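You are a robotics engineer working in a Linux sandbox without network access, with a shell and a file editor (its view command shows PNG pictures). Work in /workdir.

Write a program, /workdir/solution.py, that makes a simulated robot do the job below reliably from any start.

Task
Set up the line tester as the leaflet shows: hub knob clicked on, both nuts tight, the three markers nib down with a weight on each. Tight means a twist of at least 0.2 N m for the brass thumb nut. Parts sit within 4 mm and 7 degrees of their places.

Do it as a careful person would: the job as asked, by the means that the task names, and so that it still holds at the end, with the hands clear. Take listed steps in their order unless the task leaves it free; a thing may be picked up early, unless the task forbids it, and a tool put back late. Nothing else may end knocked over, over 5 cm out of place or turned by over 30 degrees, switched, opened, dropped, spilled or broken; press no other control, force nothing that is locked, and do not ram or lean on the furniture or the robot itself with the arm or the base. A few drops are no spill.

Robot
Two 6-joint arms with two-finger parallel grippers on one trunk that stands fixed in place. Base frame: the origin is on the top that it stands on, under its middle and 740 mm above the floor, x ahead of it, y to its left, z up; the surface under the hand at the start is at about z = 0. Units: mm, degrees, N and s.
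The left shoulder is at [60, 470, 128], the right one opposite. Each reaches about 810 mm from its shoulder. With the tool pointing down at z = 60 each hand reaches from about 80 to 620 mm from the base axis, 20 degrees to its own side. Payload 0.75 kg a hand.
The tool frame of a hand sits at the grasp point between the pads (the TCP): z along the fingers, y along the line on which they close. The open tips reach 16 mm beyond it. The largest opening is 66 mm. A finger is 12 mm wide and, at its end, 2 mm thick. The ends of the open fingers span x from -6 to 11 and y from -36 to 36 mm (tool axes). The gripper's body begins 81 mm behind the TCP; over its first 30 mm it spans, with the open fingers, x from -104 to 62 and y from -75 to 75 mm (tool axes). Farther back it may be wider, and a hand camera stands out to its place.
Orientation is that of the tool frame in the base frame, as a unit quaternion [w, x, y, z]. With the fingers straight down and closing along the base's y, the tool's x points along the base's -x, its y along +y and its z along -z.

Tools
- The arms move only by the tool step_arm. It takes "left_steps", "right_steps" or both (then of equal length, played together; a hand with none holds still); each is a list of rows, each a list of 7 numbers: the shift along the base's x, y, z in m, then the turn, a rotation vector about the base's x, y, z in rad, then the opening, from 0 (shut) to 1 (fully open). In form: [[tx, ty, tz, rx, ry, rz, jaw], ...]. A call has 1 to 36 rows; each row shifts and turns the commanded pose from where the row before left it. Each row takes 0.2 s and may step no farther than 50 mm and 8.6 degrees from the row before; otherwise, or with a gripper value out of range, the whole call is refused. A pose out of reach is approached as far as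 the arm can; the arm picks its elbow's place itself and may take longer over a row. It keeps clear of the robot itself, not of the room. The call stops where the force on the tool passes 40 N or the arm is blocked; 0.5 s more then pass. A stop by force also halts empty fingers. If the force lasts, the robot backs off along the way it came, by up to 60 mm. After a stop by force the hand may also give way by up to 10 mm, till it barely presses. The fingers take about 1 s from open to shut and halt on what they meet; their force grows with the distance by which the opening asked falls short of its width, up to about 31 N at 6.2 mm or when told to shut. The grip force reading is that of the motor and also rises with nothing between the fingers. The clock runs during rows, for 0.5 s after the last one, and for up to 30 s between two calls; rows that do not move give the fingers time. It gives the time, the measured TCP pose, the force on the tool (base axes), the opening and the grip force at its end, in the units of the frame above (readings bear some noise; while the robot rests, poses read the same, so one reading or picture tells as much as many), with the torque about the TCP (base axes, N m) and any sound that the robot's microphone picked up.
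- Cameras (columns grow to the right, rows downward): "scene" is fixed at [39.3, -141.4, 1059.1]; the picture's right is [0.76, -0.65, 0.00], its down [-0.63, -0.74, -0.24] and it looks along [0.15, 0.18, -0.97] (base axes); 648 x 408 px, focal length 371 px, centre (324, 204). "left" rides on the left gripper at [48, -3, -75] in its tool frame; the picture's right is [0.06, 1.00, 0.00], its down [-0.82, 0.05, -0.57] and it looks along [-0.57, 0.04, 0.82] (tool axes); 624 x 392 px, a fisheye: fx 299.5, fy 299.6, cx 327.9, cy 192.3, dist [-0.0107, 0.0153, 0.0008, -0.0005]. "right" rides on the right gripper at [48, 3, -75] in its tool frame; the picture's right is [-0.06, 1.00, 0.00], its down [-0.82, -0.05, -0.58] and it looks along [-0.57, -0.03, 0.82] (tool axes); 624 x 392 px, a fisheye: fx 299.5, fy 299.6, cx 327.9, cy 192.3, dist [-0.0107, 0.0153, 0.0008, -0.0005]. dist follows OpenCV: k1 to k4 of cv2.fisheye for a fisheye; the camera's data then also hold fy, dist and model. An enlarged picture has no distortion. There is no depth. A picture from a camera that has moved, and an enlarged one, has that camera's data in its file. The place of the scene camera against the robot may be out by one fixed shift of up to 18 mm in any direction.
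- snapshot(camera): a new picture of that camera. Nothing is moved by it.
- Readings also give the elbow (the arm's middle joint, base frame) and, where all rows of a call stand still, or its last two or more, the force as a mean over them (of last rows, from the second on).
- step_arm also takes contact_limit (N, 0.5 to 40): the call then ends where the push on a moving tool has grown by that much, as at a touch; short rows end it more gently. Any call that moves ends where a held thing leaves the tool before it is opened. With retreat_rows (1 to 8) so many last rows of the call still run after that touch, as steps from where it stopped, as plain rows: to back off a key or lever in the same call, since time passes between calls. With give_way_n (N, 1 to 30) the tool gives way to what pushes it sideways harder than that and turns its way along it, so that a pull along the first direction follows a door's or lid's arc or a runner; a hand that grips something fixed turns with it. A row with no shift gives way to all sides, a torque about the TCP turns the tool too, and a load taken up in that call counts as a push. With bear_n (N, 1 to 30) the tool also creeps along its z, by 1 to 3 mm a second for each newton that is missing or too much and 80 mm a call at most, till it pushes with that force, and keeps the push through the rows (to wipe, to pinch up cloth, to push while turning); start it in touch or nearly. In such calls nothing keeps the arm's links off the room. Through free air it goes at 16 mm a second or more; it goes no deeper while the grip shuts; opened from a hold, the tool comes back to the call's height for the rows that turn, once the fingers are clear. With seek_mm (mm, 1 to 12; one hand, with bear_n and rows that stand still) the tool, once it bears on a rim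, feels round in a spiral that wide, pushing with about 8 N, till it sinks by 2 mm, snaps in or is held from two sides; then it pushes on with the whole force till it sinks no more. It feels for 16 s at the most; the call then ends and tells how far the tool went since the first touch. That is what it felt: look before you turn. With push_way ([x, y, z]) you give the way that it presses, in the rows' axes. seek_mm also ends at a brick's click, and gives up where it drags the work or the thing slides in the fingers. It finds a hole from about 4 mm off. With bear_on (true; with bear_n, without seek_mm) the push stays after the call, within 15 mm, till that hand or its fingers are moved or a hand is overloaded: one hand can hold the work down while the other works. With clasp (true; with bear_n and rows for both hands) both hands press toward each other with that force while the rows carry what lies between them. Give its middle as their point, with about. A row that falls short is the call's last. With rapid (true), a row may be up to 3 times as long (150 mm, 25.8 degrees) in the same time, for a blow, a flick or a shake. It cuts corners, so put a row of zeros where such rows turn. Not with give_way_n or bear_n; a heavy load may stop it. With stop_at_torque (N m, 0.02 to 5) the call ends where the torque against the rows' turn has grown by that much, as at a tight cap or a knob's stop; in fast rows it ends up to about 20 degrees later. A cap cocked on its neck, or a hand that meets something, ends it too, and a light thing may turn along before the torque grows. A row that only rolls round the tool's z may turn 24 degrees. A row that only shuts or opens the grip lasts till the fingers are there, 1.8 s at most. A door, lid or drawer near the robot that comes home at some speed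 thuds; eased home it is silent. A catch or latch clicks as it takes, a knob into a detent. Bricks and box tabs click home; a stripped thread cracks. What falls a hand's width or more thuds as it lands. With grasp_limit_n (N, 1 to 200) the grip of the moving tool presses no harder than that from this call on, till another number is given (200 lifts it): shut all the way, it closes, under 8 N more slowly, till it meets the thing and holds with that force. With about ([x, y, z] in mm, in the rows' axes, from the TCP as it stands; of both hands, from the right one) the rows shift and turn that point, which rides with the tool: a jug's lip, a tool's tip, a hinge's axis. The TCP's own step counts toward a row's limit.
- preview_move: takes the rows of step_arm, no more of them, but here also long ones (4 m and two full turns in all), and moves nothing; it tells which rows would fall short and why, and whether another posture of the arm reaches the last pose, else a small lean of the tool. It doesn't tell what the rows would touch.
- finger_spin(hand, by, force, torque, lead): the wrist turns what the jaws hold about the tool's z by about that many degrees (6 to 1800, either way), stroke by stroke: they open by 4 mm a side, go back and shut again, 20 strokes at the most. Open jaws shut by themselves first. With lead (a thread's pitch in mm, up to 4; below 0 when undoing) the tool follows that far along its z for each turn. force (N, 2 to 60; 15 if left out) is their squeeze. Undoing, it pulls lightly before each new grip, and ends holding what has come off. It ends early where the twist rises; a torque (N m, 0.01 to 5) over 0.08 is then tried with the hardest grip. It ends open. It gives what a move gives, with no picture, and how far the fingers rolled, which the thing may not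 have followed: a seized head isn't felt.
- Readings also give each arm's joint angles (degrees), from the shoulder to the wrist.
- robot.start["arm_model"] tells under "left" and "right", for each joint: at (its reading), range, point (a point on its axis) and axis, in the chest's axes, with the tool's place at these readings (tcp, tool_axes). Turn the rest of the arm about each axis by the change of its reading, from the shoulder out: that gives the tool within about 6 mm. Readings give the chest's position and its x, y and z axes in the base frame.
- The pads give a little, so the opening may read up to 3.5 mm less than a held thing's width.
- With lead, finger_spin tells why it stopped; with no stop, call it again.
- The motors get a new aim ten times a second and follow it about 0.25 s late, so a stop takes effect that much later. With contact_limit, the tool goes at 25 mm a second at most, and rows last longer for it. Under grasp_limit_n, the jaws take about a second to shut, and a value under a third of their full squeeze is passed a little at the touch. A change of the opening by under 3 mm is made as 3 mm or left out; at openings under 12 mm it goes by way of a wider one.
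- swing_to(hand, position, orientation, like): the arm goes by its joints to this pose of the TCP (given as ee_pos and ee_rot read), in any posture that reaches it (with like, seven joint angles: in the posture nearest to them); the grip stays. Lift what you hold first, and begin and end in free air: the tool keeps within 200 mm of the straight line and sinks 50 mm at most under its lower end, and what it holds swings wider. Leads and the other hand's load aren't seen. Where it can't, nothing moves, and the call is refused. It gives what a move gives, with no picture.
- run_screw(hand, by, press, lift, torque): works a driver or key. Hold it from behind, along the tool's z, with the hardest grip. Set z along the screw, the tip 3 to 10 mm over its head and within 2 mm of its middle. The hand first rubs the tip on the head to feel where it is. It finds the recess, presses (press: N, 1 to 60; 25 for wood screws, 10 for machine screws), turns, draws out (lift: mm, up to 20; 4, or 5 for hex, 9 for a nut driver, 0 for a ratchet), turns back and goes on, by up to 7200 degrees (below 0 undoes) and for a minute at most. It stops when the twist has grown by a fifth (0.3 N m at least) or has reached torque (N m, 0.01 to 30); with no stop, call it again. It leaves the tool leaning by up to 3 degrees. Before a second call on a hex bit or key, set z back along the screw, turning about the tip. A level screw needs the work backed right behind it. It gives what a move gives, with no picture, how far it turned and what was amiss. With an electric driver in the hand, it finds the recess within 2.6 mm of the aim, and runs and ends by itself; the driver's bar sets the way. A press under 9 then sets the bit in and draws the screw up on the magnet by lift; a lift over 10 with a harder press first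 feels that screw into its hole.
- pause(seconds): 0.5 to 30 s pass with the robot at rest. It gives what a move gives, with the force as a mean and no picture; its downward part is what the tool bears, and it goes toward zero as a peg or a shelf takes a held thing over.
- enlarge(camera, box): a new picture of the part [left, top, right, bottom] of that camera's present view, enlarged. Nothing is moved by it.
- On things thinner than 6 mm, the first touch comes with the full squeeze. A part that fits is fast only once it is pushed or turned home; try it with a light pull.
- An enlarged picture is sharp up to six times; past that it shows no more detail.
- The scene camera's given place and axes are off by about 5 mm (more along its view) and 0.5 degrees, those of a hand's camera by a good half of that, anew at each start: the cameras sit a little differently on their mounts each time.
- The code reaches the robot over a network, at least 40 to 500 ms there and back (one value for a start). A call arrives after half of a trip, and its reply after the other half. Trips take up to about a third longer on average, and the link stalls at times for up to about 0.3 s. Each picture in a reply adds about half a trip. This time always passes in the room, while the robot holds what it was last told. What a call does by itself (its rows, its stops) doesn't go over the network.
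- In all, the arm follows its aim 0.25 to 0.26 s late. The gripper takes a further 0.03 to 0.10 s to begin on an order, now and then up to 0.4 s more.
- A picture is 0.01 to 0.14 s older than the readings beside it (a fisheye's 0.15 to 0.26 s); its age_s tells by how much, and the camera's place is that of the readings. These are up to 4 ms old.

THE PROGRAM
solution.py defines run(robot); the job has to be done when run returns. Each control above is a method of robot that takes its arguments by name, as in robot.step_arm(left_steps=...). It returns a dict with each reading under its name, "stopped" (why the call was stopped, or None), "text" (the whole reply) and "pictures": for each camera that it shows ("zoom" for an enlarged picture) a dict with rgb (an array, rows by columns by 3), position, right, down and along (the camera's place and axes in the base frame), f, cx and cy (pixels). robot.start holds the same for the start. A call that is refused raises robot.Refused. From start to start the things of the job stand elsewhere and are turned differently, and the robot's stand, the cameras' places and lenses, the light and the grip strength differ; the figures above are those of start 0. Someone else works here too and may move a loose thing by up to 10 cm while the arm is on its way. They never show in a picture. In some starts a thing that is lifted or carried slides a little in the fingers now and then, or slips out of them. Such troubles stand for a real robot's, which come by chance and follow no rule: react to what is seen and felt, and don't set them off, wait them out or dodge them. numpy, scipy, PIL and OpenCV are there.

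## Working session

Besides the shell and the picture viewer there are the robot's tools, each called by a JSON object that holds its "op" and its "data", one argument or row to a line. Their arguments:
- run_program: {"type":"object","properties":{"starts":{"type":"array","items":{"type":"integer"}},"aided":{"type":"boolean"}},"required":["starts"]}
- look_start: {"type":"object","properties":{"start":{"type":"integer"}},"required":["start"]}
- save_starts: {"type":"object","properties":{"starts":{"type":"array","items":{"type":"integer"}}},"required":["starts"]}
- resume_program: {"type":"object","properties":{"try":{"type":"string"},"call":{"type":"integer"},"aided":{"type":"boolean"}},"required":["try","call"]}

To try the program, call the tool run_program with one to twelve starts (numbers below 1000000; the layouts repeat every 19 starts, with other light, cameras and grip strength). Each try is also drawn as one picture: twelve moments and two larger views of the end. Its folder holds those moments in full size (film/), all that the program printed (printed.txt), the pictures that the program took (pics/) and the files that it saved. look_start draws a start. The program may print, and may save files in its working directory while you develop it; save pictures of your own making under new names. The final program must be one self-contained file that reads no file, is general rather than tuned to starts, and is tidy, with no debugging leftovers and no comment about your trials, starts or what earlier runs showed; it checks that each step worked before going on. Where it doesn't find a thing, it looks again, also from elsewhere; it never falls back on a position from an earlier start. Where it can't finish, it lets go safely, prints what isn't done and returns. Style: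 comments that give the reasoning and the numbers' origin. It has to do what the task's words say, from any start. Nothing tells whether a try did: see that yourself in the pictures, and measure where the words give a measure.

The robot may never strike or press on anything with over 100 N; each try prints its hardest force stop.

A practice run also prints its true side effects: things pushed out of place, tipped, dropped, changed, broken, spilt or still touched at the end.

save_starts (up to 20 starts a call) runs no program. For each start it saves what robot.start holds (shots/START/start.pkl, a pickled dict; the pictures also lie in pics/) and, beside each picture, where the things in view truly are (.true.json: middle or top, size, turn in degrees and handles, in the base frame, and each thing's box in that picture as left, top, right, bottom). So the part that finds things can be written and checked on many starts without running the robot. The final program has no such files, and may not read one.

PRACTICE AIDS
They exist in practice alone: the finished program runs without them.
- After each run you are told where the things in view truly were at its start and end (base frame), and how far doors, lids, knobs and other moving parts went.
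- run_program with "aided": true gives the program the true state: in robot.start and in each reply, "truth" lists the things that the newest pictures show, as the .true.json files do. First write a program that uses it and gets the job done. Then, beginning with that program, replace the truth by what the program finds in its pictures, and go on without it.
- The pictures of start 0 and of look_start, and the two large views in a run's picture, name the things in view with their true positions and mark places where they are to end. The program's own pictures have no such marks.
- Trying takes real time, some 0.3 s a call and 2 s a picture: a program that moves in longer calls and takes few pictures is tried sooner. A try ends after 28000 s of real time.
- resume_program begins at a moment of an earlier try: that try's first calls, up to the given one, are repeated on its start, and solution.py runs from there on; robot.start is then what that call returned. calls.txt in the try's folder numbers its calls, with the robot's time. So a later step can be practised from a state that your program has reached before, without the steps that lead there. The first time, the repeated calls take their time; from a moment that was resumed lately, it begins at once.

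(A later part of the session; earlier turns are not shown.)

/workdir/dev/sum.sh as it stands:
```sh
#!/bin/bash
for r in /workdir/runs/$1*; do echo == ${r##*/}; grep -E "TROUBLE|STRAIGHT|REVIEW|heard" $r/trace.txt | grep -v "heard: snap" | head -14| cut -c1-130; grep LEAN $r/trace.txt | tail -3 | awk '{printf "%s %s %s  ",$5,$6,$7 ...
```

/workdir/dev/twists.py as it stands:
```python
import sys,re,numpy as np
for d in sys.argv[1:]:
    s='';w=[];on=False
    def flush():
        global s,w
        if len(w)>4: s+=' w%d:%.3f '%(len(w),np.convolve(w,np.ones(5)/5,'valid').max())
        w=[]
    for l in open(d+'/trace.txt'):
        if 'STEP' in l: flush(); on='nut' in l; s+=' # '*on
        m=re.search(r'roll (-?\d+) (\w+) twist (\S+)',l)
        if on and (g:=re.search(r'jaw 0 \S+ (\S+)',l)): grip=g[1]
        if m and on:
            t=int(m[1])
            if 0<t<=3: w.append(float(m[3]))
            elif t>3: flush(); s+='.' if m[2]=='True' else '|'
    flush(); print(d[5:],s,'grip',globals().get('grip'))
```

{"op": "run_program", "data": {
  "starts": [22,27,31,34],
  "aided": true
}}

```text
start 22: the program ran to its end; ended at 1811 s after 841 calls; force stops 0; side effects: none; picture: runs/027_start22/film.png
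truly, at the start (base frame, mm): bearing ring middle [508.0, -143.0, 10.0], turned -84.0 degrees; black turntable middle [401.0, 240.0, 24.0], turned -90.0 degrees; round test card middle [409.0, -300.0, 40.0], turned -90.0 degrees; spacer sleeve middle [279.0, -205.0, 38.0], turned -90.0 degrees; spacer sleeve middle [231.0, -441.0, 10.0], turned -175.0 degrees; yellow bridge middle [209.0, -30.0, 25.0], turned -90.0 degrees; guide bush middle [570.0, -222.0, 14.0], turned 78.0 degrees; black sample marker middle [268.0, 245.0, 82.0], turned -90.0 degrees; steel weight middle [274.0, 346.0, 20.0], turned 116.0 degrees; guide bush middle [214.0, -262.0, 23.0], turned -90.0 degrees; blue sample marker middle [268.0, 186.0, 82.0], turned -90.0 degrees; steel weight middle [207.0, 374.0, 12.0], turned -6.0 degrees; guide bush middle [224.0, -313.0, 23.0], turned -63.0 degrees; red sample marker middle [268.0, 305.0, 82.0], turned -90.0 degrees; steel weight middle [216.0, 218.0, 20.0], turned -107.0 degrees; red hub knob middle [283.0, -379.0, 21.0], turned 146.0 degrees
truly, at the end (base frame, mm): black turntable middle [359.0, -29.0, 44.0], turned 30.0 degrees; round test card middle [359.0, -29.0, 38.0], turned -84.0 degrees; spacer sleeve middle [359.0, -143.0, 50.0], turned -91.0 degrees; spacer sleeve middle [359.0, 84.0, 50.0], turned -165.0 degrees; yellow bridge middle [359.0, -29.0, 85.0], turned -90.0 degrees; guide bush middle [359.0, -84.0, 93.0], turned 6.0 degrees; black sample marker middle [360.0, 44.0, 108.0], turned 32.0 degrees; steel weight middle [358.0, -84.0, 173.0], turned 176.0 degrees; guide bush middle [359.0, 5.0, 93.0], turned 59.0 degrees; blue sample marker middle [359.0, 5.0, 108.0], turned 60.0 degrees; steel weight middle [361.0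, 41.0, 173.0], turned 154.0 degrees; guide bush middle [360.0, 44.0, 93.0], turned 176.0 degrees; red sample marker middle [358.0, -84.0, 108.0], turned 1.0 degrees; steel weight middle [358.0, 4.0, 173.0], turned 132.0 degrees; red hub knob middle [359.0, -29.0, 51.0], turned 178.0 degrees; brass thumb nut middle [359.0, -144.0, 98.0], turned 72.0 degrees
The line tester is set up.

start 27: the program ran to its end; ended at 2170 s after 1043 calls; force stops 0; side effects: none; picture: runs/027_start27/film.png
truly, at the start (base frame, mm): black turntable middle [401.0, 340.0, 24.0], turned -90.0 degrees; round test card middle [409.0, -200.0, 40.0], turned -90.0 degrees; spacer sleeve middle [336.0, -94.0, 38.0], turned -175.0 degrees; spacer sleeve middle [266.0, -256.0, 38.0], turned -112.0 degrees; yellow bridge middle [209.0, 70.0, 25.0], turned -90.0 degrees; guide bush middle [216.0, -222.0, 23.0], turned -77.0 degrees; black sample marker middle [268.0, 345.0, 82.0], turned -90.0 degrees; steel weight middle [199.0, 319.0, 20.0], turned -8.0 degrees; guide bush middle [216.0, -140.0, 23.0], turned 71.0 degrees; blue sample marker middle [268.0, 286.0, 82.0], turned -90.0 degrees; steel weight middle [357.0, 476.0, 12.0], turned 175.0 degrees; guide bush middle [344.0, -361.0, 14.0], turned -106.0 degrees; red sample marker middle [268.0, 405.0, 82.0], turned -90.0 degrees; steel weight middle [200.0, 477.0, 12.0], turned 170.0 degrees; red hub knob middle [214.0, -275.0, 21.0], turned -90.0 degrees; brass thumb nut middle [314.0, -219.0, 17.0], turned -44.0 degrees
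truly, at the end (base frame, mm): black turntable middle [356.0, 67.0, 44.0], turned -47.0 degrees; round test card middle [356.0, 67.0, 38.0], turned -90.0 degrees; spacer sleeve middle [354.0, -47.0, 50.0], turned 34.0 degrees; spacer sleeve middle [356.0, 181.0, 50.0], turned -170.0 degrees; yellow bridge middle [356.0, 66.0, 85.0], turned -91.0 degrees; guide bush middle [354.0, 12.0, 93.0], turned 73.0 degrees; black sample marker middle [357.0, 140.0, 108.0], turned 43.0 degrees; steel weight middle [356.0, 103.0, 173.0], turned -69.0 degrees; guide bush middle [356.0, 101.0, 93.0], turned -140.0 degrees; blue sample marker middle [356.0, 102.0, 108.0], turned 56.0 degrees; steel weight middle [354.0, 13.0, 173.0], turned 31.0 degrees; guide bush middle [356.0, 140.0, 93.0], turned -46.0 degrees; red sample marker middle [355.0, 12.0, 108.0], turned 43.0 degrees; steel weight middle [357.0, 139.0, 173.0], turned -93.0 degrees; red hub knob middle [356.0, 67.0, 51.0], turned -166.0 degrees; brass thumb nut middle [354.0, -47.0, 98.0], turned -41.0 degrees
Trouble: the turntable does not go down onto its place.
The line tester is set up.

start 31: the program ran to its end; ended at 1718 s after 787 calls; force stops 0; side effects: none; picture: runs/027_start31/film.png
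truly, at the start (base frame, mm): bearing ring middle [174.0, -217.0, 11.0], turned -69.0 degrees; black turntable middle [407.0, 255.0, 24.0], turned 171.0 degrees; round test card middle [409.0, -300.0, 40.0], turned -90.0 degrees; spacer sleeve middle [224.0, -423.0, 29.0], turned -152.0 degrees; spacer sleeve middle [325.0, -440.0, 10.0], turned -1.0 degrees; yellow bridge middle [209.0, -30.0, 25.0], turned -90.0 degrees; guide bush middle [334.0, -207.0, 23.0], turned 89.0 degrees; black sample marker middle [268.0, 245.0, 82.0], turned -90.0 degrees; steel weight middle [207.0, 322.0, 20.0], turned -177.0 degrees; guide bush middle [285.0, -218.0, 23.0], turned 3.0 degrees; blue sample marker middle [268.0, 186.0, 82.0], turned -90.0 degrees; steel weight middle [214.0, 184.0, 20.0], turned 82.0 degrees; guide bush middle [187.0, -334.0, 23.0], turned -83.0 degrees; red sample marker middle [268.0, 305.0, 82.0], turned -90.0 degrees; steel weight middle [277.0, 148.0, 20.0], turned -6.0 degrees; red hub knob middle [296.0, -277.0, 21.0], turned 162.0 degrees
truly, at the end (base frame, mm): black turntable middle [356.0, -30.0, 44.0], turned -72.0 degrees; round test card middle [356.0, -30.0, 38.0], turned -84.0 degrees; spacer sleeve middle [357.0, 85.0, 50.0], turned 42.0 degrees; spacer sleeve middle [355.0, -143.0, 50.0], turned 44.0 degrees; yellow bridge middle [357.0, -30.0, 85.0], turned -90.0 degrees; guide bush middle [357.0, 4.0, 93.0], turned 104.0 degrees; black sample marker middle [357.0, 43.0, 108.0], turned 12.0 degrees; steel weight middle [356.0, 41.0, 173.0], turned -73.0 degrees; guide bush middle [357.0, -85.0, 93.0], turned 18.0 degrees; blue sample marker middle [357.0, 5.0, 108.0], turned 46.0 degrees; steel weight middle [360.0, -85.0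, 173.0], turned 6.0 degrees; guide bush middle [357.0, 43.0, 93.0], turned 126.0 degrees; red sample marker middle [357.0, -85.0, 108.0], turned 10.0 degrees; steel weight middle [359.0, 6.0, 173.0], turned -171.0 degrees; red hub knob middle [356.0, -30.0, 51.0], turned 171.0 degrees; brass thumb nut middle [355.0, -144.0, 98.0], turned 16.0 degrees
The line tester is set up.

start 34: the program ran to its end; ended at 1872 s after 811 calls; force stops 0; side effects: none; picture: runs/027_start34/film.png
truly, at the start (base frame, mm): bearing ring middle [279.0, -275.0, 13.0], turned -90.0 degrees; black turntable middle [401.0, 340.0, 24.0], turned -90.0 degrees; round test card middle [409.0, -200.0, 40.0], turned -90.0 degrees; spacer sleeve middle [266.0, -210.0, 38.0], turned 12.0 degrees; spacer sleeve middle [408.0, -323.0, 29.0], turned 179.0 degrees; yellow bridge middle [209.0, 70.0, 25.0], turned -90.0 degrees; guide bush middle [214.0, -105.0, 23.0], turned -90.0 degrees; black sample marker middle [268.0, 345.0, 82.0], turned -90.0 degrees; steel weight middle [299.0, 477.0, 13.0], turned -178.0 degrees; guide bush middle [326.0, -259.0, 23.0], turned 174.0 degrees; blue sample marker middle [268.0, 286.0, 82.0], turned -90.0 degrees; steel weight middle [211.0, 345.0, 20.0], turned -90.0 degrees; guide bush middle [214.0, -219.0, 23.0], turned -90.0 degrees; red sample marker middle [268.0, 405.0, 82.0], turned -90.0 degrees; steel weight middle [211.0, 285.0, 20.0], turned -90.0 degrees; red hub knob middle [186.0, -322.0, 17.0], turned -65.0 degrees
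truly, at the end (base frame, mm): bearing ring middle [359.0, 70.0, 25.0], turned 121.0 degrees; black turntable middle [358.0, 69.0, 44.0], turned -120.0 degrees; round test card middle [358.0, 69.0, 38.0], turned -130.0 degrees; spacer sleeve middle [359.0, -44.0, 50.0], turned 134.0 degrees; spacer sleeve middle [359.0, 184.0, 50.0], turned 89.0 degrees; yellow bridge middle [358.0, 70.0, 85.0], turned -90.0 degrees; guide bush middle [358.0, 105.0, 93.0], turned 60.0 degrees; black sample marker middle [359.0, 143.0, 108.0], turned -120.0 degrees; steel weight middle [359.0, 142.0, 173.0], turned 36.0 degrees; guide bush middle [358.0, 144.0, 93.0], turned -36.0 degrees; blue sample marker middle [359.0, 104.0, 108.0], turned 58.0 degrees; steel weight middle [357.0, 14.0, 173.0], turned 135.0 degrees; guide bush middle [358.0, 15.0, 93.0], turned 119.0 degrees; red sample marker middle [358.0, 15.0, 108.0], turned 29.0 degrees; steel weight middle [360.0, 103.0, 173.0], turned -165.0 degrees; red hub knob middle [358.0, 69.0, 51.0], turned 52.0 degrees
The line tester is set up.
```

```bash
cd /workdir; dev/sum.sh 027
```

```text
== 027_start22
 840 2374  REVIEW [True, True, True]
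[-1.5 -0.7 1.0]  [-1.4 0.3 0.7]  [1.2 -2.3 1.2]  
== 027_start27
 221  568  TROUBLE the turntable does not go down onto its place
1042 2896  REVIEW [True, True, True]
[1.0 2.3 1.2]  [0.4 0.5 0.4]  [1.0 -1.1 1.5]  
== 027_start31
 786 2366  REVIEW [True, True, True]
[1.8 1.9 1.1]  [2.4 -0.1 0.4]  [-0.9 -2.4 1.1]  
== 027_start34
 810 2526  REVIEW [True, True, True]
[1.3 -0.6 1.3]  [-0.4 -1.4 0.5]  [0.7 -1.8 1.3]  
027_start22  # .......| w8:0.308  # .......| w16:0.300  grip 33.1
027_start27  # .......| w12:0.316  # .......| w24:0.302  grip 33.2
027_start31  # .......| w9:0.314  # .......| w19:0.306  grip 33.0
027_start34  # .......| w16:0.308  # .......| w17:0.312  grip 24.6
```

```bash
cd /workdir && ls && ls dev src && wc -l src/*.py
```

```text
dev
pics
runs
shots
solution.py
src
start0
tmp
dev:
__pycache__
ba.py
build.py
calls.py
cks.py
cover.py
crop.py
dbg.py
devsol.py
dims.py
ed.py
fits.py
instr.py
kin0.py
lib.py
mont.py
mytrace.py
offline.py
plan0.py
py
rec.py
regs.py
resume.py
show.py
sum.sh
t.sh
tcrops.py
tfit.py
tower.py
truths.py
twists.py

src:
10_geometry.py
20_vision.py
30_kit.py
40_arm.py
45_hand.py
48_search.py
50_bench.py
60_plan.py
70_job.py
80_run.py
   268 src/10_geometry.py
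   217 src/20_vision.py
    81 src/30_kit.py
   144 src/40_arm.py
   257 src/45_hand.py
   140 src/48_search.py
   452 src/50_bench.py
   165 src/60_plan.py
   391 src/70_job.py
   200 src/80_run.py
  2315 total
```

```bash
cd /workdir && cat dev/build.py && cat dev/devsol.py && cat dev/sum.sh && cat dev/t.sh && dev/py dev/build.py && wc solution.py && sed -n 1,270p solution.py
```

```text
"""concatenate src into solution.py (or given path)"""
import glob,sys
s='\n\n\n'.join(open(f).read().strip('\n') for f in sorted(glob.glob('/workdir/src/*.py')))+'\n'
out=sys.argv[1] if len(sys.argv)>1 else '/workdir/solution.py'
open(out,'w').write(s); compile(s,out,'exec'); print(len(s.split('\n')),'lines; longest',max(map(len,s.split('\n'))))
import sys; sys.path.insert(0,'/workdir/dev')
import instr, lib, time, resource
def run(robot):
    lib.run(instr.install(robot)); instr.log('cpu',time.process_time(),'MB',resource.getrusage(0).ru_maxrss//1000)
#!/bin/bash
for r in /workdir/runs/$1*; do echo == ${r##*/}; grep -E "TROUBLE|STRAIGHT|REVIEW|heard" $r/trace.txt | grep -v "heard: snap" | head -14| cut -c1-130; grep LEAN $r/trace.txt | tail -3 | awk '{printf "%s %s %s  ",$5,$6,$7}'; grep PARTS $r/trace.txt | grep -o "missing \['.*" | tr '\n' ' '; echo; done; /workdir/dev/py /workdir/dev/twists.py runs/$1*
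#!/bin/bash
# t.sh RUN from to [extra grep -v patterns]: trace lines between calls
f=$(ls -d /workdir/runs/$1)/trace.txt
awk -v a=$2 -v b=$3 '$1>=a && $1<=b {$2=""; print}' $f | grep -v -E "${4:-reg|appr|CHECKP|MOUNTED}" | cut -c1-${W:-230}
2333 lines; longest 132
  2332  15382 120431 solution.py
import collections
import contextlib
import copy
import functools
import itertools
import re

import cv2
import numpy as np
from scipy import ndimage
from scipy.spatial import ConvexHull
from scipy.spatial.transform import Rotation

# ---------------------------------------------------------------------------
# Poses and shapes. Lengths are in mm, angles in radians; a pose is a 4 x 4 matrix.
# ---------------------------------------------------------------------------

DEG = np.pi / 180
X, Y, Z = np.eye(3)
# An edge is given as points and tangents. A tangent's length is its boldness: how much it counts.
FAINT = 0.35  # for edges that show less than half of the time, such as the crease of a bevel


def unit(v):
    return v / (np.linalg.norm(v, axis=-1, keepdims=True) + 1e-12)


def length(v):
    return float(np.linalg.norm(v))


def rot(vector):
    return cv2.Rodrigues(np.asarray(vector, float))[0]


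def ry(a):
    c, s = np.cos(a), np.sin(a)
    return np.array([[c, 0, s], [0, 1, 0], [-s, 0, c]])


def rz(a):
    c, s = np.cos(a), np.sin(a)
    return np.array([[c, -s, 0], [s, c, 0], [0, 0, 1]])


def rotvec(matrix):
    return Rotation.from_matrix(matrix).as_rotvec()


def pose(position=(0, 0, 0), axes=None):
    T = np.eye(4)
    T[:3, 3] = position
    if axes is not None:
        T[:3, :3] = axes
    return T


def shift(x=0, y=0, z=0):
    return pose((x, y, z))


def turn(vector):
    return pose(axes=rot(vector))


def inv(T):
    return pose(-T[:3, :3].T @ T[:3, 3], T[:3, :3].T)


def apply(T, points):
    return np.asarray(points, float) @ T[:3, :3].T + T[:3, 3]


def twist(motion, about):
    """The rigid motion that turns by motion[3:] about a point and shifts by motion[:3]."""
    R = rot(motion[3:])
    return pose(about + motion[:3] - R @ about, R)


def difference(A, B):
    """Shift and rotation vector that lead from pose B to pose A."""
    return np.r_[A[:3, 3] - B[:3, 3], rotvec(A[:3, :3] @ B[:3, :3].T)]


def between(A, B, share):
    return twist(difference(B, A) * share, A[:3, 3]) @ A


def angle(a, b):
    return float(np.arccos(np.clip(unit(a) @ unit(b), -1, 1)))


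def align(a, b):
    """The least rotation that takes direction a to direction b."""
    axis = np.cross(a, b)
    if length(axis) < 1e-9:
        axis = np.cross(a, X if abs(a[0]) < 0.9 else Y)
    return rot(unit(axis) * angle(a, b))


def circle(radius, z, count, at=(0, 0)):
    """Points and tangents of a level circle."""
    a = (np.arange(count) + 0.5) * 2 * np.pi / count
    c, s = np.cos(a), np.sin(a)
    return np.c_[at[0] + radius * c, at[1] + radius * s, np.full(count, z)], np.c_[-s, c, 0 * a]


def line(a, b, step):
    """Points and tangents of a straight edge, without its very ends."""
    count = int(np.clip(length(b - a) / step, 1, 70))
    share = (np.arange(count)[:, None] + 0.7) / (count + 0.4)
    return a + share * (b - a), np.tile(unit(b - a), (count, 1))


def ring_count(radius, step):
    return int(np.clip(2 * np.pi * radius / step, 12, 120))


class Box:
    def __init__(self, low, high, seen=True):
        self.low, self.high, self.seen = np.array(low, float), np.array(high, float), seen
        self.hulls = [np.array(list(itertools.product(*zip(low, high))), float)]

    def edges(self, eye, step):
        """The rim of the top face; the foot lies in its own shadow and is left out."""
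        if not self.seen:
            return []
        (x0, y0, _), (x1, y1, z) = self.low, self.high
        corners = np.array([[x0, y0, z], [x1, y0, z], [x1, y1, z], [x0, y1, z]])
        return [line(corners[k - 1], corners[k], step) for k in range(4)]

    def distance(self, points):
        beyond = np.maximum(self.low - points, points - self.high)
        return np.linalg.norm(np.maximum(beyond, 0), axis=1) + np.minimum(beyond.max(1), 0)


class Drum:
    """An upright cylinder whose rims may be bevelled. A polished side mirrors the bench, and hardly shows."""

    def __init__(self, radius, foot, top, bevel=(0, 0), at=(0, 0), seen=True, foot_seen=True, side=1.0):
        self.radius, self.foot, self.top, self.bevel = radius, foot, top, bevel
        self.at, self.seen, self.foot_seen, self.side = np.array(at, float), seen, foot_seen, side
        self.hulls = [np.vstack([circle(radius - 0.1, z, 14 if radius < 60 else 28, at)[0]
                                 for z in (foot + bevel[0], top - bevel[1])])]

    def edges(self, eye, step):
        """Rims that border a face turned to the eye, and the two lines of the outline."""
        if not self.seen:
            return []
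        r, found = self.radius, []
        ends = [(self.top, 1, self.bevel[1])] + [(self.foot, -1, self.bevel[0])] * self.foot_seen
        for z, up, bevel in ends:
            rims = [(r, z, (0, up), (1, 0))] if not bevel else [
                (r - bevel, z, (0, up), (1, up)), (r, z - up * bevel, (1, up), (1, 0))]
            for radius, height, *normals in rims:
                points, tangents = circle(radius, height, ring_count(radius, step), self.at)
                sight = eye - points
                outward = sight[:, 0] * tangents[:, 1] - sight[:, 1] * tangents[:, 0]
                inner, outer = (a * outward + b * sight[:, 2] > 0 for a, b in normals)
                boldness = np.where(inner, 1, self.side) if height == z else np.where(inner & outer, FAINT, self.side)
                found.append((points[inner | outer], (tangents * boldness[:, None])[inner | outer]))
        toward = eye[:2] - self.at
        if length(toward) > 1.1 * r:
            for side in (-1, 1):
                a = np.arctan2(toward[1], toward[0]) + side * np.arccos(r / length(toward))
                xy = self.at + r * np.array([np.cos(a), np.sin(a)])
                points, tangents = line(np.r_[xy, self.foot + self.bevel[0]], np.r_[xy, self.top - self.bevel[1]],
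                                        step * length(eye - np.r_[xy, self.top]) / length(toward))
                found.append((points, tangents * self.side))
        return found

    def distance(self, points):
        out = np.hypot(*(points[:, :2] - self.at).T) - self.radius
        over = np.maximum(self.foot - points[:, 2], points[:, 2] - self.top)
        return np.hypot(np.maximum(out, 0), np.maximum(over, 0)) + np.minimum(np.maximum(out, over), 0)


class Hull:
    """A convex solid that is only ever in the way: its edges are not looked for."""

    def __init__(self, corners):
        self.hulls = [np.array(corners, float)]
        self.faces = ConvexHull(self.hulls[0]).equations

    def edges(self, eye, step):
        return []

    def distance(self, points):
        return (points @ self.faces[:, :3].T + self.faces[:, 3]).max(1)


class Mark:
    """A circle on a face that looks up (1) or down (-1): a hole's mouth, or a printed dot."""

    hulls = []

    def __init__(self, radius, z, up=1, bevel=0, at=(0, 0)):
        self.radius, self.z, self.up, self.bevel, self.at = radius, z, up, bevel, np.array(at, float)

    def edges(self, eye, step):
        steep = unit(eye - np.r_[self.at, self.z])[2] * self.up
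        count = ring_count(self.radius, step)
        found = [circle(self.radius + self.bevel, self.z, count, self.at)] if steep > 0.15 else []
        # The inner rim of a 45 degree bevel shows all round only from more than 45 degrees.
        if self.bevel and steep > 0.72:
            found.append(circle(self.radius, self.z - self.up * self.bevel, count, self.at))
        return found


class Body:
    """A rigid thing: its shapes in its own frame, and where it is believed to be."""

    def __init__(self, shapes, T=None):
        self.shapes, self.T = shapes, np.eye(4) if T is None else T
        self.solids = [shape for shape in shapes if shape.hulls]
        self.planes = [np.unique(ConvexHull(shape.hulls[0]).equations.round(5), axis=0) for shape in self.solids]
        self.corners = np.vstack([shape.hulls[0] for shape in self.solids])
        self.middle = (self.corners.min(0) + self.corners.max(0)) / 2
        self.size = np.linalg.norm(self.corners - self.middle, axis=1).max()

    @property
    def centre(self):
        return apply(self.T, self.middle)

    def at(self, T):
        """The same thing in another place."""
        twin = copy.copy(self)
        twin.T = T
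        return twin

    def edges(self, eye, apart):
        """Points on the edges that face the eye, a given angle apart, and their tangents."""
        eye = apply(inv(self.T), eye)
        step = max(length(eye - self.middle), 60) * apart
        points, tangents = [np.zeros((0, 3))], [np.zeros((0, 3))]
        for shape in self.shapes:
            found = shape.edges(eye, step)
            if found:
                p, t = map(np.vstack, zip(*found))
                free = np.ones(len(p), bool)
                for solid, planes in zip(self.solids, self.planes):
                    if solid is not shape:
                        free &= ~blocked(planes, p, eye, 0.3 if shape.hulls else 3)
                points.append(p[free])
                tangents.append(t[free])
        return apply(self.T, np.vstack(points)), np.vstack(tangents) @ self.T[:3, :3].T

    def hides(self, points, eye, margin=0):
        back = inv(self.T)
        points, eye = apply(back, points), apply(back, eye)
        return np.any([blocked(planes - [0, 0, 0, margin], points, eye, 2 + 2 * margin)
                       for planes in self.planes], axis=0)

    def distance(self, points):
        local = apply(inv(self.T), points)
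        return np.min([shape.distance(local) for shape in self.solids], axis=0)


def blocked(planes, points, eye, skip):
    """Whether a convex solid stands between each point and the eye, the first mm left aside."""
    sight = eye - points
    reach = np.linalg.norm(sight, axis=1)
    slope = (sight / reach[:, None]) @ planes[:, :3].T
    slope[np.abs(slope) < 1e-9] = 1e-9
    cut = -(points @ planes[:, :3].T + planes[:, 3]) / slope
    enters = np.where(slope < 0, cut, skip).max(1, initial=skip)
    leaves = np.minimum(np.where(slope > 0, cut, 1e9).min(1, initial=1e9), reach)
    return leaves > enters + 0.2
```

```bash
cd /workdir && cat src/70_job.py
```

```text
# ---------------------------------------------------------------------------
# Handling: taking a part, and putting it on. Each is measured in the hand's own camera just before
# the last few cm, so that the arm's errors cancel.
# ---------------------------------------------------------------------------

STROKE = 165 * DEG  # the last joint stops at 175 degrees either way
# Readings of twist, in N m: the 0.2 asked for plus the wrist's friction, and that with a third to spare.
TIGHT, AMPLE = 0.235, 0.3
PLAY = 2.2  # mm by which a weight leans off when its marker's nib is right in the middle: the bush has play on both sides


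class Fitter:
    def __init__(self, bench):
        self.bench, self.planner = bench, Planner(bench)

    def go_to(self, hand, tool, like=Hand.REST):
        self.bench.rest(self.bench.other(hand))
        self.bench.travel(hand, hand.joints_for(tool, like))

    def best_hand(self, part, choice):
        """The hand that has the easiest way to one of these holds on a part that is in place, and its tool's pose."""
        _, tool, hand = min(((*self.planner.station(hand, part, part.T, hold, 35, 2), hand) for hand in self.bench.hands
                             for hold in choice if suits(hand, part.kind, hold)), key=lambda entry: entry[0])
        if tool is None:
            raise Trouble(f'no way to the {part.name}')
        return hand, tool

    def settle(self, hand, tool, within, point=PAD, tries=6, run_up=12):
        """Brings the tool down to a pose until a point of it is within so many mm, sideways."""
        for k in range(tries):
            hand.approach(tool, run_up)
            miss = apply(hand.T, point) - apply(tool, point)
            if length(miss[:2]) < within * (1 + k / 8) and abs(miss[2]) < 2:
                break

    def measure(self, hand, part, mm=3, up=np.inf):
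        """Fits a resting part in a fresh close-up. Where it is, 70 % of its edges show, or 45 % if it is polished.

        One picture tells the distance only by the part's size, so its height may be held to within up mm.
        """
        believed, level = part.T, part.centre[2]
        view = hand.look(part.centre, 55 + part.size)
        fit = refit(part, view, self.bench.things(part), leeway(part, mm))
        sight, change = part.centre - view.eye, part.centre[2] - level
        found = fit.share >= (0.3 if part.kind is WEIGHT else 0.4)
        part.T = pose(sight / sight[2] * (np.clip(change, -up, up) - change)) @ part.T if found else believed
        return found

    def check_grip(self, hand, part=None):
        """The pads give, so the opening reads up to 3.5 mm less than the part's width."""
        part = part or hand.part
        if not max(span(part, hand.hold) - 8, 0.5) < hand.width < span(part, hand.hold) + 3:
            raise Trouble(f'the {part.name} is not squarely in the fingers')

    def measure_hold(self, hand):
        """Fits the part between the fingers: it can slide along the pads and swivel between them."""
        self.check_grip(hand)
        part = hand.part
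        view = hand.look(apply(hand.T @ hand.hold, part.middle), 45 + part.size)
        x, y, z = hand.T[:3, :3].T
        pad = apply(hand.T, PAD)
        moves = freedom([3 * x, 0.5 * y, 3 * z], np.array([0.5 * x, 5 * y, 0.5 * z]) * DEG)
        moves[:, :3] += np.cross(moves[:, 3:], part.centre - pad)
        believed, best = part.T, 0.4
        for swivel in (0, 15, -15, 30, -30, 45, -45, 60, -60):
            part.T = twist(np.r_[0, 0, 0, swivel * DEG * y], pad) @ believed
            share = refit(part, view, self.bench.things(part), moves).share - 0.1 * bool(swivel)
            if share > best:
                best, hand.hold = share, inv(hand.T) @ part.T
            if best > 0.6:
                break
        part.T = hand.T @ hand.hold

    def over(self, part, tool):
        """How far the tool must rise for the fingertips to be level with the part's top."""
        return apply(part.T, part.corners)[:, 2].max() - apply(tool, PAD)[2] + 9

    def grip(self, hand, part, tool):
        grip, over = inv(part.T) @ tool, self.over(part, tool)
        hand.jaw = min(OPEN, span(part, inv(grip)) + SPARE)
        self.go_to(hand, shift(z=over + 20) @ tool)
        if not self.measure(hand, part, up=3 if self.bench.locate(hand) else 7):
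            raise Trouble(f'the {part.name} is not where it was')
        tool = part.T @ grip
        self.settle(hand, shift(z=over + 3) @ tool, 1.2)
        hand.glide(tool)
        miss = hand.T[:3, 3] - tool[:3, 3]
        if length(miss) > 7:
            raise Trouble(f'something is in the way beside the {part.name}')
        if length(miss[:2]) > 1.4 or abs(miss[2]) > 2:
            self.settle(hand, tool, 1.4, tries=3)
        hand.set_jaw(0)
        hand.hold = inv(hand.T) @ part.T
        self.check_grip(hand, part)
        hand.part, hand.source, hand.taken_at = part, part.T, tool
        # The pads centre the part, and square its axis (the bridge's length) to themselves.
        middle, axis = apply(hand.hold, part.middle), hand.hold[:3, 1 if part.kind is BRIDGE else 2]
        square = axis * (Y if abs(axis[1]) > 0.7 else X + Z)
        hand.hold = twist(np.r_[-middle * Y, rotvec(align(axis, square))], middle) @ hand.hold

    def pick(self, hand, part, tool):
        self.grip(hand, part, tool)
        hand.glide(shift(z=self.bench.rise(part)) @ hand.taken_at, still=3)
        if (hand.aim - hand.T)[2, 3] > 15:  # friction and the heaviest part leave it 11 mm behind
            hand.glide(hand.taken_at)
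            hand.part = None
            raise Trouble(f'the {part.name} is held fast')
        self.measure_hold(hand)

    def lower(self, hand, tool, depth, point):
        """Lowers the last depth mm to a pose. Where the part stands on a rim, it is led round in small circles.

        The arm is soft, 0.45 N a mm, so a command 3 to 20 mm too deep is a light push. A weight
        gets no circles: through its marker they would turn the turntable under the other two.
        """
        radii = () if hand.part.kind is WEIGHT else (1, 1.9, 2.8)
        for level in [level for level in (depth - 8, depth - 26) if level > 0] + [-3]:
            hand.glide(shift(z=level) @ tool, 6)
            for radius in (*radii, None):
                if (apply(hand.T, point) - apply(tool, point))[2] < max(level, -0.5) + 4:
                    break
                if radius is None:
                    return False
                turns = np.arange(1, 12) * np.pi / 4
                hand.follow([hand.joints_for(shift(radius * np.cos(a), radius * np.sin(a), level) @ tool)
                             for a in turns] + [hand.joints_for(shift(z=level) @ tool)])
        return True

    def hover(self, hand, tool, mouth, rise):
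        """A pose above tool, drawn aside no farther than it takes for the camera to see the mouth past the part."""
        rim, above = mouth + circle(10, 0, 16)[0], shift(z=rise) @ tool
        options = []
        for aside in range(-40, 41, 8) if hand.part.size < 40 else [0]:
            T = pose(aside * unit(tool[:3, 0] * [1, 1, 0])) @ above
            q, eye = hand.calibration.joints_for(T), apply(T, hand.mount[:3, 3])
            if not aside or hand.kinematics.room(q) > 2 and self.bench.clearance(hand, q) > 10:
                hidden = hand.part.at(T @ hand.hold).hides(rim, eye) | hand.body().at(T).hides(rim, eye)
                options.append((hidden.mean() + abs(aside) / 100, T))
        return min(options, key=lambda option: option[0])[1]

    def tool_for(self, hand, part, place, hold, rise):
        for slack in (1, 3, 6):
            tool = self.planner.station(hand, part, place, hold, rise, slack)[1]
            if tool is not None:
                return tool
        raise Trouble(f'the {part.name} sits too far askew in the fingers')

    def displacement(self, hand, host, mouth):
        """How far a host seems to be off its place, at its mouth and at its middle; these differ where it leans."""
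        if not host:
            return np.zeros((2, 3))
        before, points = host.T, np.array([mouth, np.r_[mouth[:2], host.centre[2]]])
        self.measure(hand, host, 1.5)
        motion, host.T = host.T @ inv(before), before
        return apply(motion, points) - points

    def put(self, hand, place, depth=0, host=None):
        """Lowers the held part to a place, of which the last depth mm are on or in the host."""
        part, mouth = hand.part, apply(place, depth * Z)
        for _ in range(4):
            planned = self.tool_for(hand, part, place, hand.hold, depth + 15)
            aim = planned @ hand.hold
            self.go_to(hand, self.hover(hand, planned, mouth, depth + 20))
            self.bench.locate(hand)
            self.measure_hold(hand)
            tool, foot = aim @ inv(hand.hold), hand.hold[:3, 3]
            if angle(tool[:3, 2], planned[:3, 2]) > 5 * DEG:  # the part has swivelled; 5 degrees swing the palm by its 7 mm of room
                continue
            entry, end = (pose(step) @ tool for step in self.displacement(hand, host, mouth))
            hand.approach(shift(z=depth + 10) @ entry)
            if not depth:
                return hand.glide(shift(z=-3) @ end, 6)
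            self.settle(hand, shift(z=depth + 4) @ entry, 0.6, foot)
            if self.lower(hand, end, depth, foot):
                return
            hand.glide(shift(z=depth + 20) @ end)
        raise Trouble(f'the {part.name} does not go down onto its place')

    def let_go(self, hand, fall=0):
        """Opens, rises clear, and looks where the part has come to rest."""
        part, hand.part = hand.part, None
        part.T = hand.T @ hand.hold
        hand.set_jaw(span(part, hand.hold) + SPARE)
        hand.glide(shift(z=self.over(part, hand.T) + 20) @ hand.aim, still=3)
        part.T = shift(z=-fall) @ part.T
        if not self.measure(hand, part):
            raise Trouble(f'the {part.name} is not where it was put')
        self.bench.ground(part, 8)

    def straighten(self, hand, lean):
        """Leads a marker upright by its weight, lifted just off it, and on to the other side, which drags the nib to the middle."""
        weight, hand.part = hand.part, None  # it stays on its marker, whatever happens
        foot, way = hand.hold[:3, 3], -unit(lean)
        goal = hand.source[:3, 3] + (length(lean) + PLAY) * way
        tool = pose(goal + 4 * Z, align(hand.source[:3, 2], Z) @ hand.source[:3, :3]) @ inv(hand.hold)
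        hand.glide(shift(z=4) @ hand.aim)
        short = 1.5  # it is crept up on, since going too far drags the nib too far
        tool = pose(-short * way) @ tool
        for _ in range(8):
            hand.glide(tool, 2, 2)
            short = (goal - apply(hand.T, foot)) @ way
            if short < 0.4:
                break
            tool = pose(min(0.7 * short, 1) * way) @ tool
        hand.part = weight

    def press_home(self, knob):
        """Presses on the knob's top with the shut fingers; gripped by its sides, it slides in them first."""
        hold = pose(TIP, ry(np.pi)) @ shift(z=-knob.height)
        for force in (27, 30, 30):
            if any(hand.snaps for hand in self.bench.hands):
                return
            hand, tool = self.best_hand(knob, [hold])
            self.go_to(hand, shift(z=25) @ tool)
            hand.set_jaw(0)
            self.settle(hand, shift(z=5) @ tool, 2, TIP)
            hand.glide(shift(z=-2) @ tool, 3)
            hand.play([np.zeros(6)] * 25, bear_n=force, push_way=[0, 0, -1])
            hand.lose_track()
            hand.get_in_step()
            hand.glide(shift(z=25) @ tool)
            hand.set_jaw(knob.width + SPARE)
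            if not self.measure(hand, knob):
                raise Trouble('the hub knob is not on the hub')
        if not any(hand.snaps for hand in self.bench.hands):
            print('hub knob: no click was heard, but it has borne 30 N, and a push fit takes 25 N at the most')

    def grip_anew(self, hand, nut, off):
        """Lets go of a nut, turns the wrist back, and takes the nut again so far off the wrist's axis."""
        hand.set_jaw(NUT.width + SPARE)
        hand.get_in_step()
        hand.roll(-STROKE - hand.wanted[5], still=2)
        self.measure(hand, nut, 1.5, up=1)
        tool = pose(nut.T[:3, 3], align(hand.aim[:3, 2], -Z) @ hand.aim[:3, :3]) @ shift(-off, 0, -PAD[2] - NUT.grips[0])
        miss = (hand.T - tool)[:3, 3]
        if length(miss[:2]) > 1.2 or abs(miss[2]) > 2:
            self.settle(hand, tool, 1.2)
        hand.slacken()
        hand.set_jaw(0)
        self.check_grip(hand, nut)

    def wring(self, hand):
        """Turns on by single degrees till the twist is ample or the pads have done their best. Returns the most it came to.

        The nut has twelve flats, and slipping pads bear most as they ride up from one: once in 30
        degrees, plus the 15 that the nut gives. A reading scatters by 0.02 N m, so five are averaged.
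        """
        twists, most = collections.deque(maxlen=5), 0
        for _ in range(45):
            hand.roll(DEG)
            twists.append(hand.twist)
            most = max(most, sum(twists) / 5)
            if most > AMPLE:
                break
        return most

    def tighten(self, hand, seat, height):
        """Runs the held nut down that height in strokes of the wrist, slowly at the end, and twists it tight."""
        nut, hand.part, enough = hand.part, None, AMPLE  # from here on it hangs on its post, whatever happens
        nut.T = seat
        for _ in range(20):
            before = hand.q[5]
            runs = hand.roll(STROKE - before, 15 if height > 1.3 * PITCH else 5, stop_at_torque=0.17)
            height -= (hand.q[5] - before) / (2 * np.pi) * PITCH
            nut.T = shift(*nut.T[:2, 3], seat[2, 3] + max(height, 0))
            if not runs:
                self.grip_anew(hand, nut, PAD[0])
                if self.wring(hand) > enough:
                    break
                enough = max(enough - 0.02, TIGHT)
            self.grip_anew(hand, nut, 0)
        else:
            raise Trouble('the nut does not get tight')
        hand.part, hand.hold = nut, inv(hand.T) @ nut.T

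    def pick_card(self, hand, card, hold, tool):
        """Pinches the rim from above at a slant, and lets the card tip into line with the pads as it rises."""
        back = backward(tool)
        hand.jaw = CARD_TAKE
        self.go_to(hand, pose(26 * back + 25 * Z) @ tool, hand.LEVEL)
        self.bench.locate(hand)
        grip = inv(card.T) @ tool
        if not self.measure(hand, card):
            raise Trouble('the card is not where it was')
        tool = card.T @ grip
        self.settle(hand, pose(22 * back) @ tool, 2)
        hand.glide(tool, 5)
        hand.set_jaw(0)
        hand.part, hand.hold, hand.source, hand.taken_at = card, hold, card.T, tool
        pad, pivot = apply(tool, PAD), card.centre - STAND_RADIUS * back
        tip = rotvec(align(card.T[:3, 2], (tool @ hold)[:3, 2]))
        arc = [pose(pivot - pad + rot(share * tip) @ (pad - pivot)) @ tool for share in eased(10)]
        hand.follow([hand.joints_for(T) for T in arc], 0)
        hand.glide(shift(z=25) @ arc[-1])
        self.check_grip(hand)

    def watch_card(self, hand, watcher):
        """The holding hand's camera sees the card edge on, so the other hand looks for it."""
        self.check_grip(hand)
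        card = hand.part
        card.T = hand.T @ hand.hold
        view = watcher.look(card.centre, 115)
        view.screens.append(hand.body())
        if refit(card, view, self.bench.things(card), any_way(4, 1.5)).share < 0.4:
            raise Trouble('the card does not show where the fingers should have it')
        hand.hold = inv(hand.T) @ card.T

    def thread_card(self, hand, watcher, aim):
        """Lowers the tilted card till its far rim lies on the turntable, and draws its hole against the hub."""
        for _ in range(5):
            self.watch_card(hand, watcher)
            self.settle(hand, shift(z=10) @ aim @ inv(hand.hold), 0.6, hand.hold[:3, 3])
            self.watch_card(hand, watcher)
            tool = aim @ inv(hand.hold)
            hand.glide(shift(z=-1) @ tool, 4, 2)
            self.watch_card(hand, watcher)
            miss = (hand.part.T - aim)[:3, 3]
            if length(miss[:2]) < 1.5 and miss[2] < 2.5:  # the hole's play and the hub's bevel make 2 mm
                return hand.glide(pose(1.2 * backward(tool) - 2 * Z) @ tool, 1, 2)
        raise Trouble('the card does not go over the hub')

    def card_has_sunk(self, watcher, card, back):
        """Whether the near rim has followed the lower finger down, or the card hangs on the hub's top."""
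        held, fits = card.T, []
        for tip in (0, 4, 7.5, 11):
            card.T = twist(np.r_[0, 0, 0, tip * DEG * np.cross(Z, back)], (held[:3, 3] - 78 * back) * [1, 1, 0] + 37 * Z) @ held
            view = fits[0][2] if fits else watcher.look(card.centre, 115)
            view.screens = [watcher.body(), self.bench.other(watcher).body()]
            fits.append((refit(card, view, self.bench.things(card), any_way(2, 1.5)).share, card.T, view))
        card.T = max(fits, key=lambda fit: fit[0])[1]
        return card.T[2, 3] < min(held[2, 3] - 4, 53)

    def put_card(self, hand, seat):
        """Threads the card over the hub, lets the near rim down by opening, and draws the finger out from under it."""
        bench, card, watcher = self.bench, hand.part, self.bench.other(hand)
        tool = self.planner.card_place(hand, seat, hand.hold, [card], 2)[1]
        if tool is None:
            raise Trouble('no room for the hand beside the turntable')
        aim = tool @ hand.hold
        self.go_to(hand, shift(z=25) @ tool, hand.LEVEL)
        card.T = hand.T @ hand.hold
        post = bench.vantage(watcher, aim[:3, 3], 260, (85, 78, 71, 64, 57, 50))
        if post is None:
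            raise Trouble('no place from which to watch the card')
        watcher.jaw = OPEN
        bench.travel(watcher, post)
        bench.locate(watcher)
        for _ in range(4):
            self.thread_card(hand, watcher, aim)
            for opening in (14, CARD_LEAVE):
                hand.set_jaw(opening)
            if self.card_has_sunk(watcher, card, backward(tool)):
                break
            hand.set_jaw(0)
        else:
            raise Trouble('the card hangs on the hub')
        hand.part, card.T = None, seat
        hand.glide(pose(26 * backward(tool)) @ hand.aim, 4, 3)
        if not self.measure(watcher, card):
            raise Trouble('the card does not lie on the turntable')

    def set_aside(self, hand):
        """Sets the held part down where that is easiest: where it came from, or on a free spot."""
        part = hand.part
        if hand.T[2, 3] < 220:  # it may still be on a post
            hand.glide(shift(z=self.bench.rise(part.at(hand.T @ hand.hold))) @ hand.aim)
        places = [hand.source] + self.planner.free_places(part, part.kind not in FLAT)
        place = min(places, key=lambda T: self.planner.station(hand, part, T, hand.hold, 35)[0] + 3 * (T is not hand.source))
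        rise = self.bench.rise(part.at(place))
        self.put(hand, place, rise - 20 if rise > 40 else 0)
        self.let_go(hand)

    def take_back(self, hand):
        """Undoes the pick without measuring; the arm is soft enough for a part that has slid."""
        like = hand.LEVEL if hand.part.kind is CARD else hand.REST
        self.go_to(hand, shift(z=self.bench.rise(hand.part.at(hand.source)) + 25) @ hand.taken_at, like)
        hand.glide(hand.taken_at, 5)

    def free(self, hand):
        """Empties a hand without dropping anything, and takes it out of the way."""
        for way in (self.set_aside, self.take_back):
            if hand.part and (way == self.take_back if hand.part.kind is CARD else hand.width > 2):
                with contextlib.suppress(Trouble):
                    way(hand)
        hand.part = None
        if not hand.jaw:
            hand.set_jaw(hand.width + SPARE)
        for step in [26 * backward(hand.T)] * int(abs(hand.T[2, 1]) > 0.5) + [40 * Z] * int(hand.T[2, 3] < 220):
            with contextlib.suppress(Trouble):
                hand.glide(pose(step) @ hand.aim)
        self.bench.rest(hand)
```

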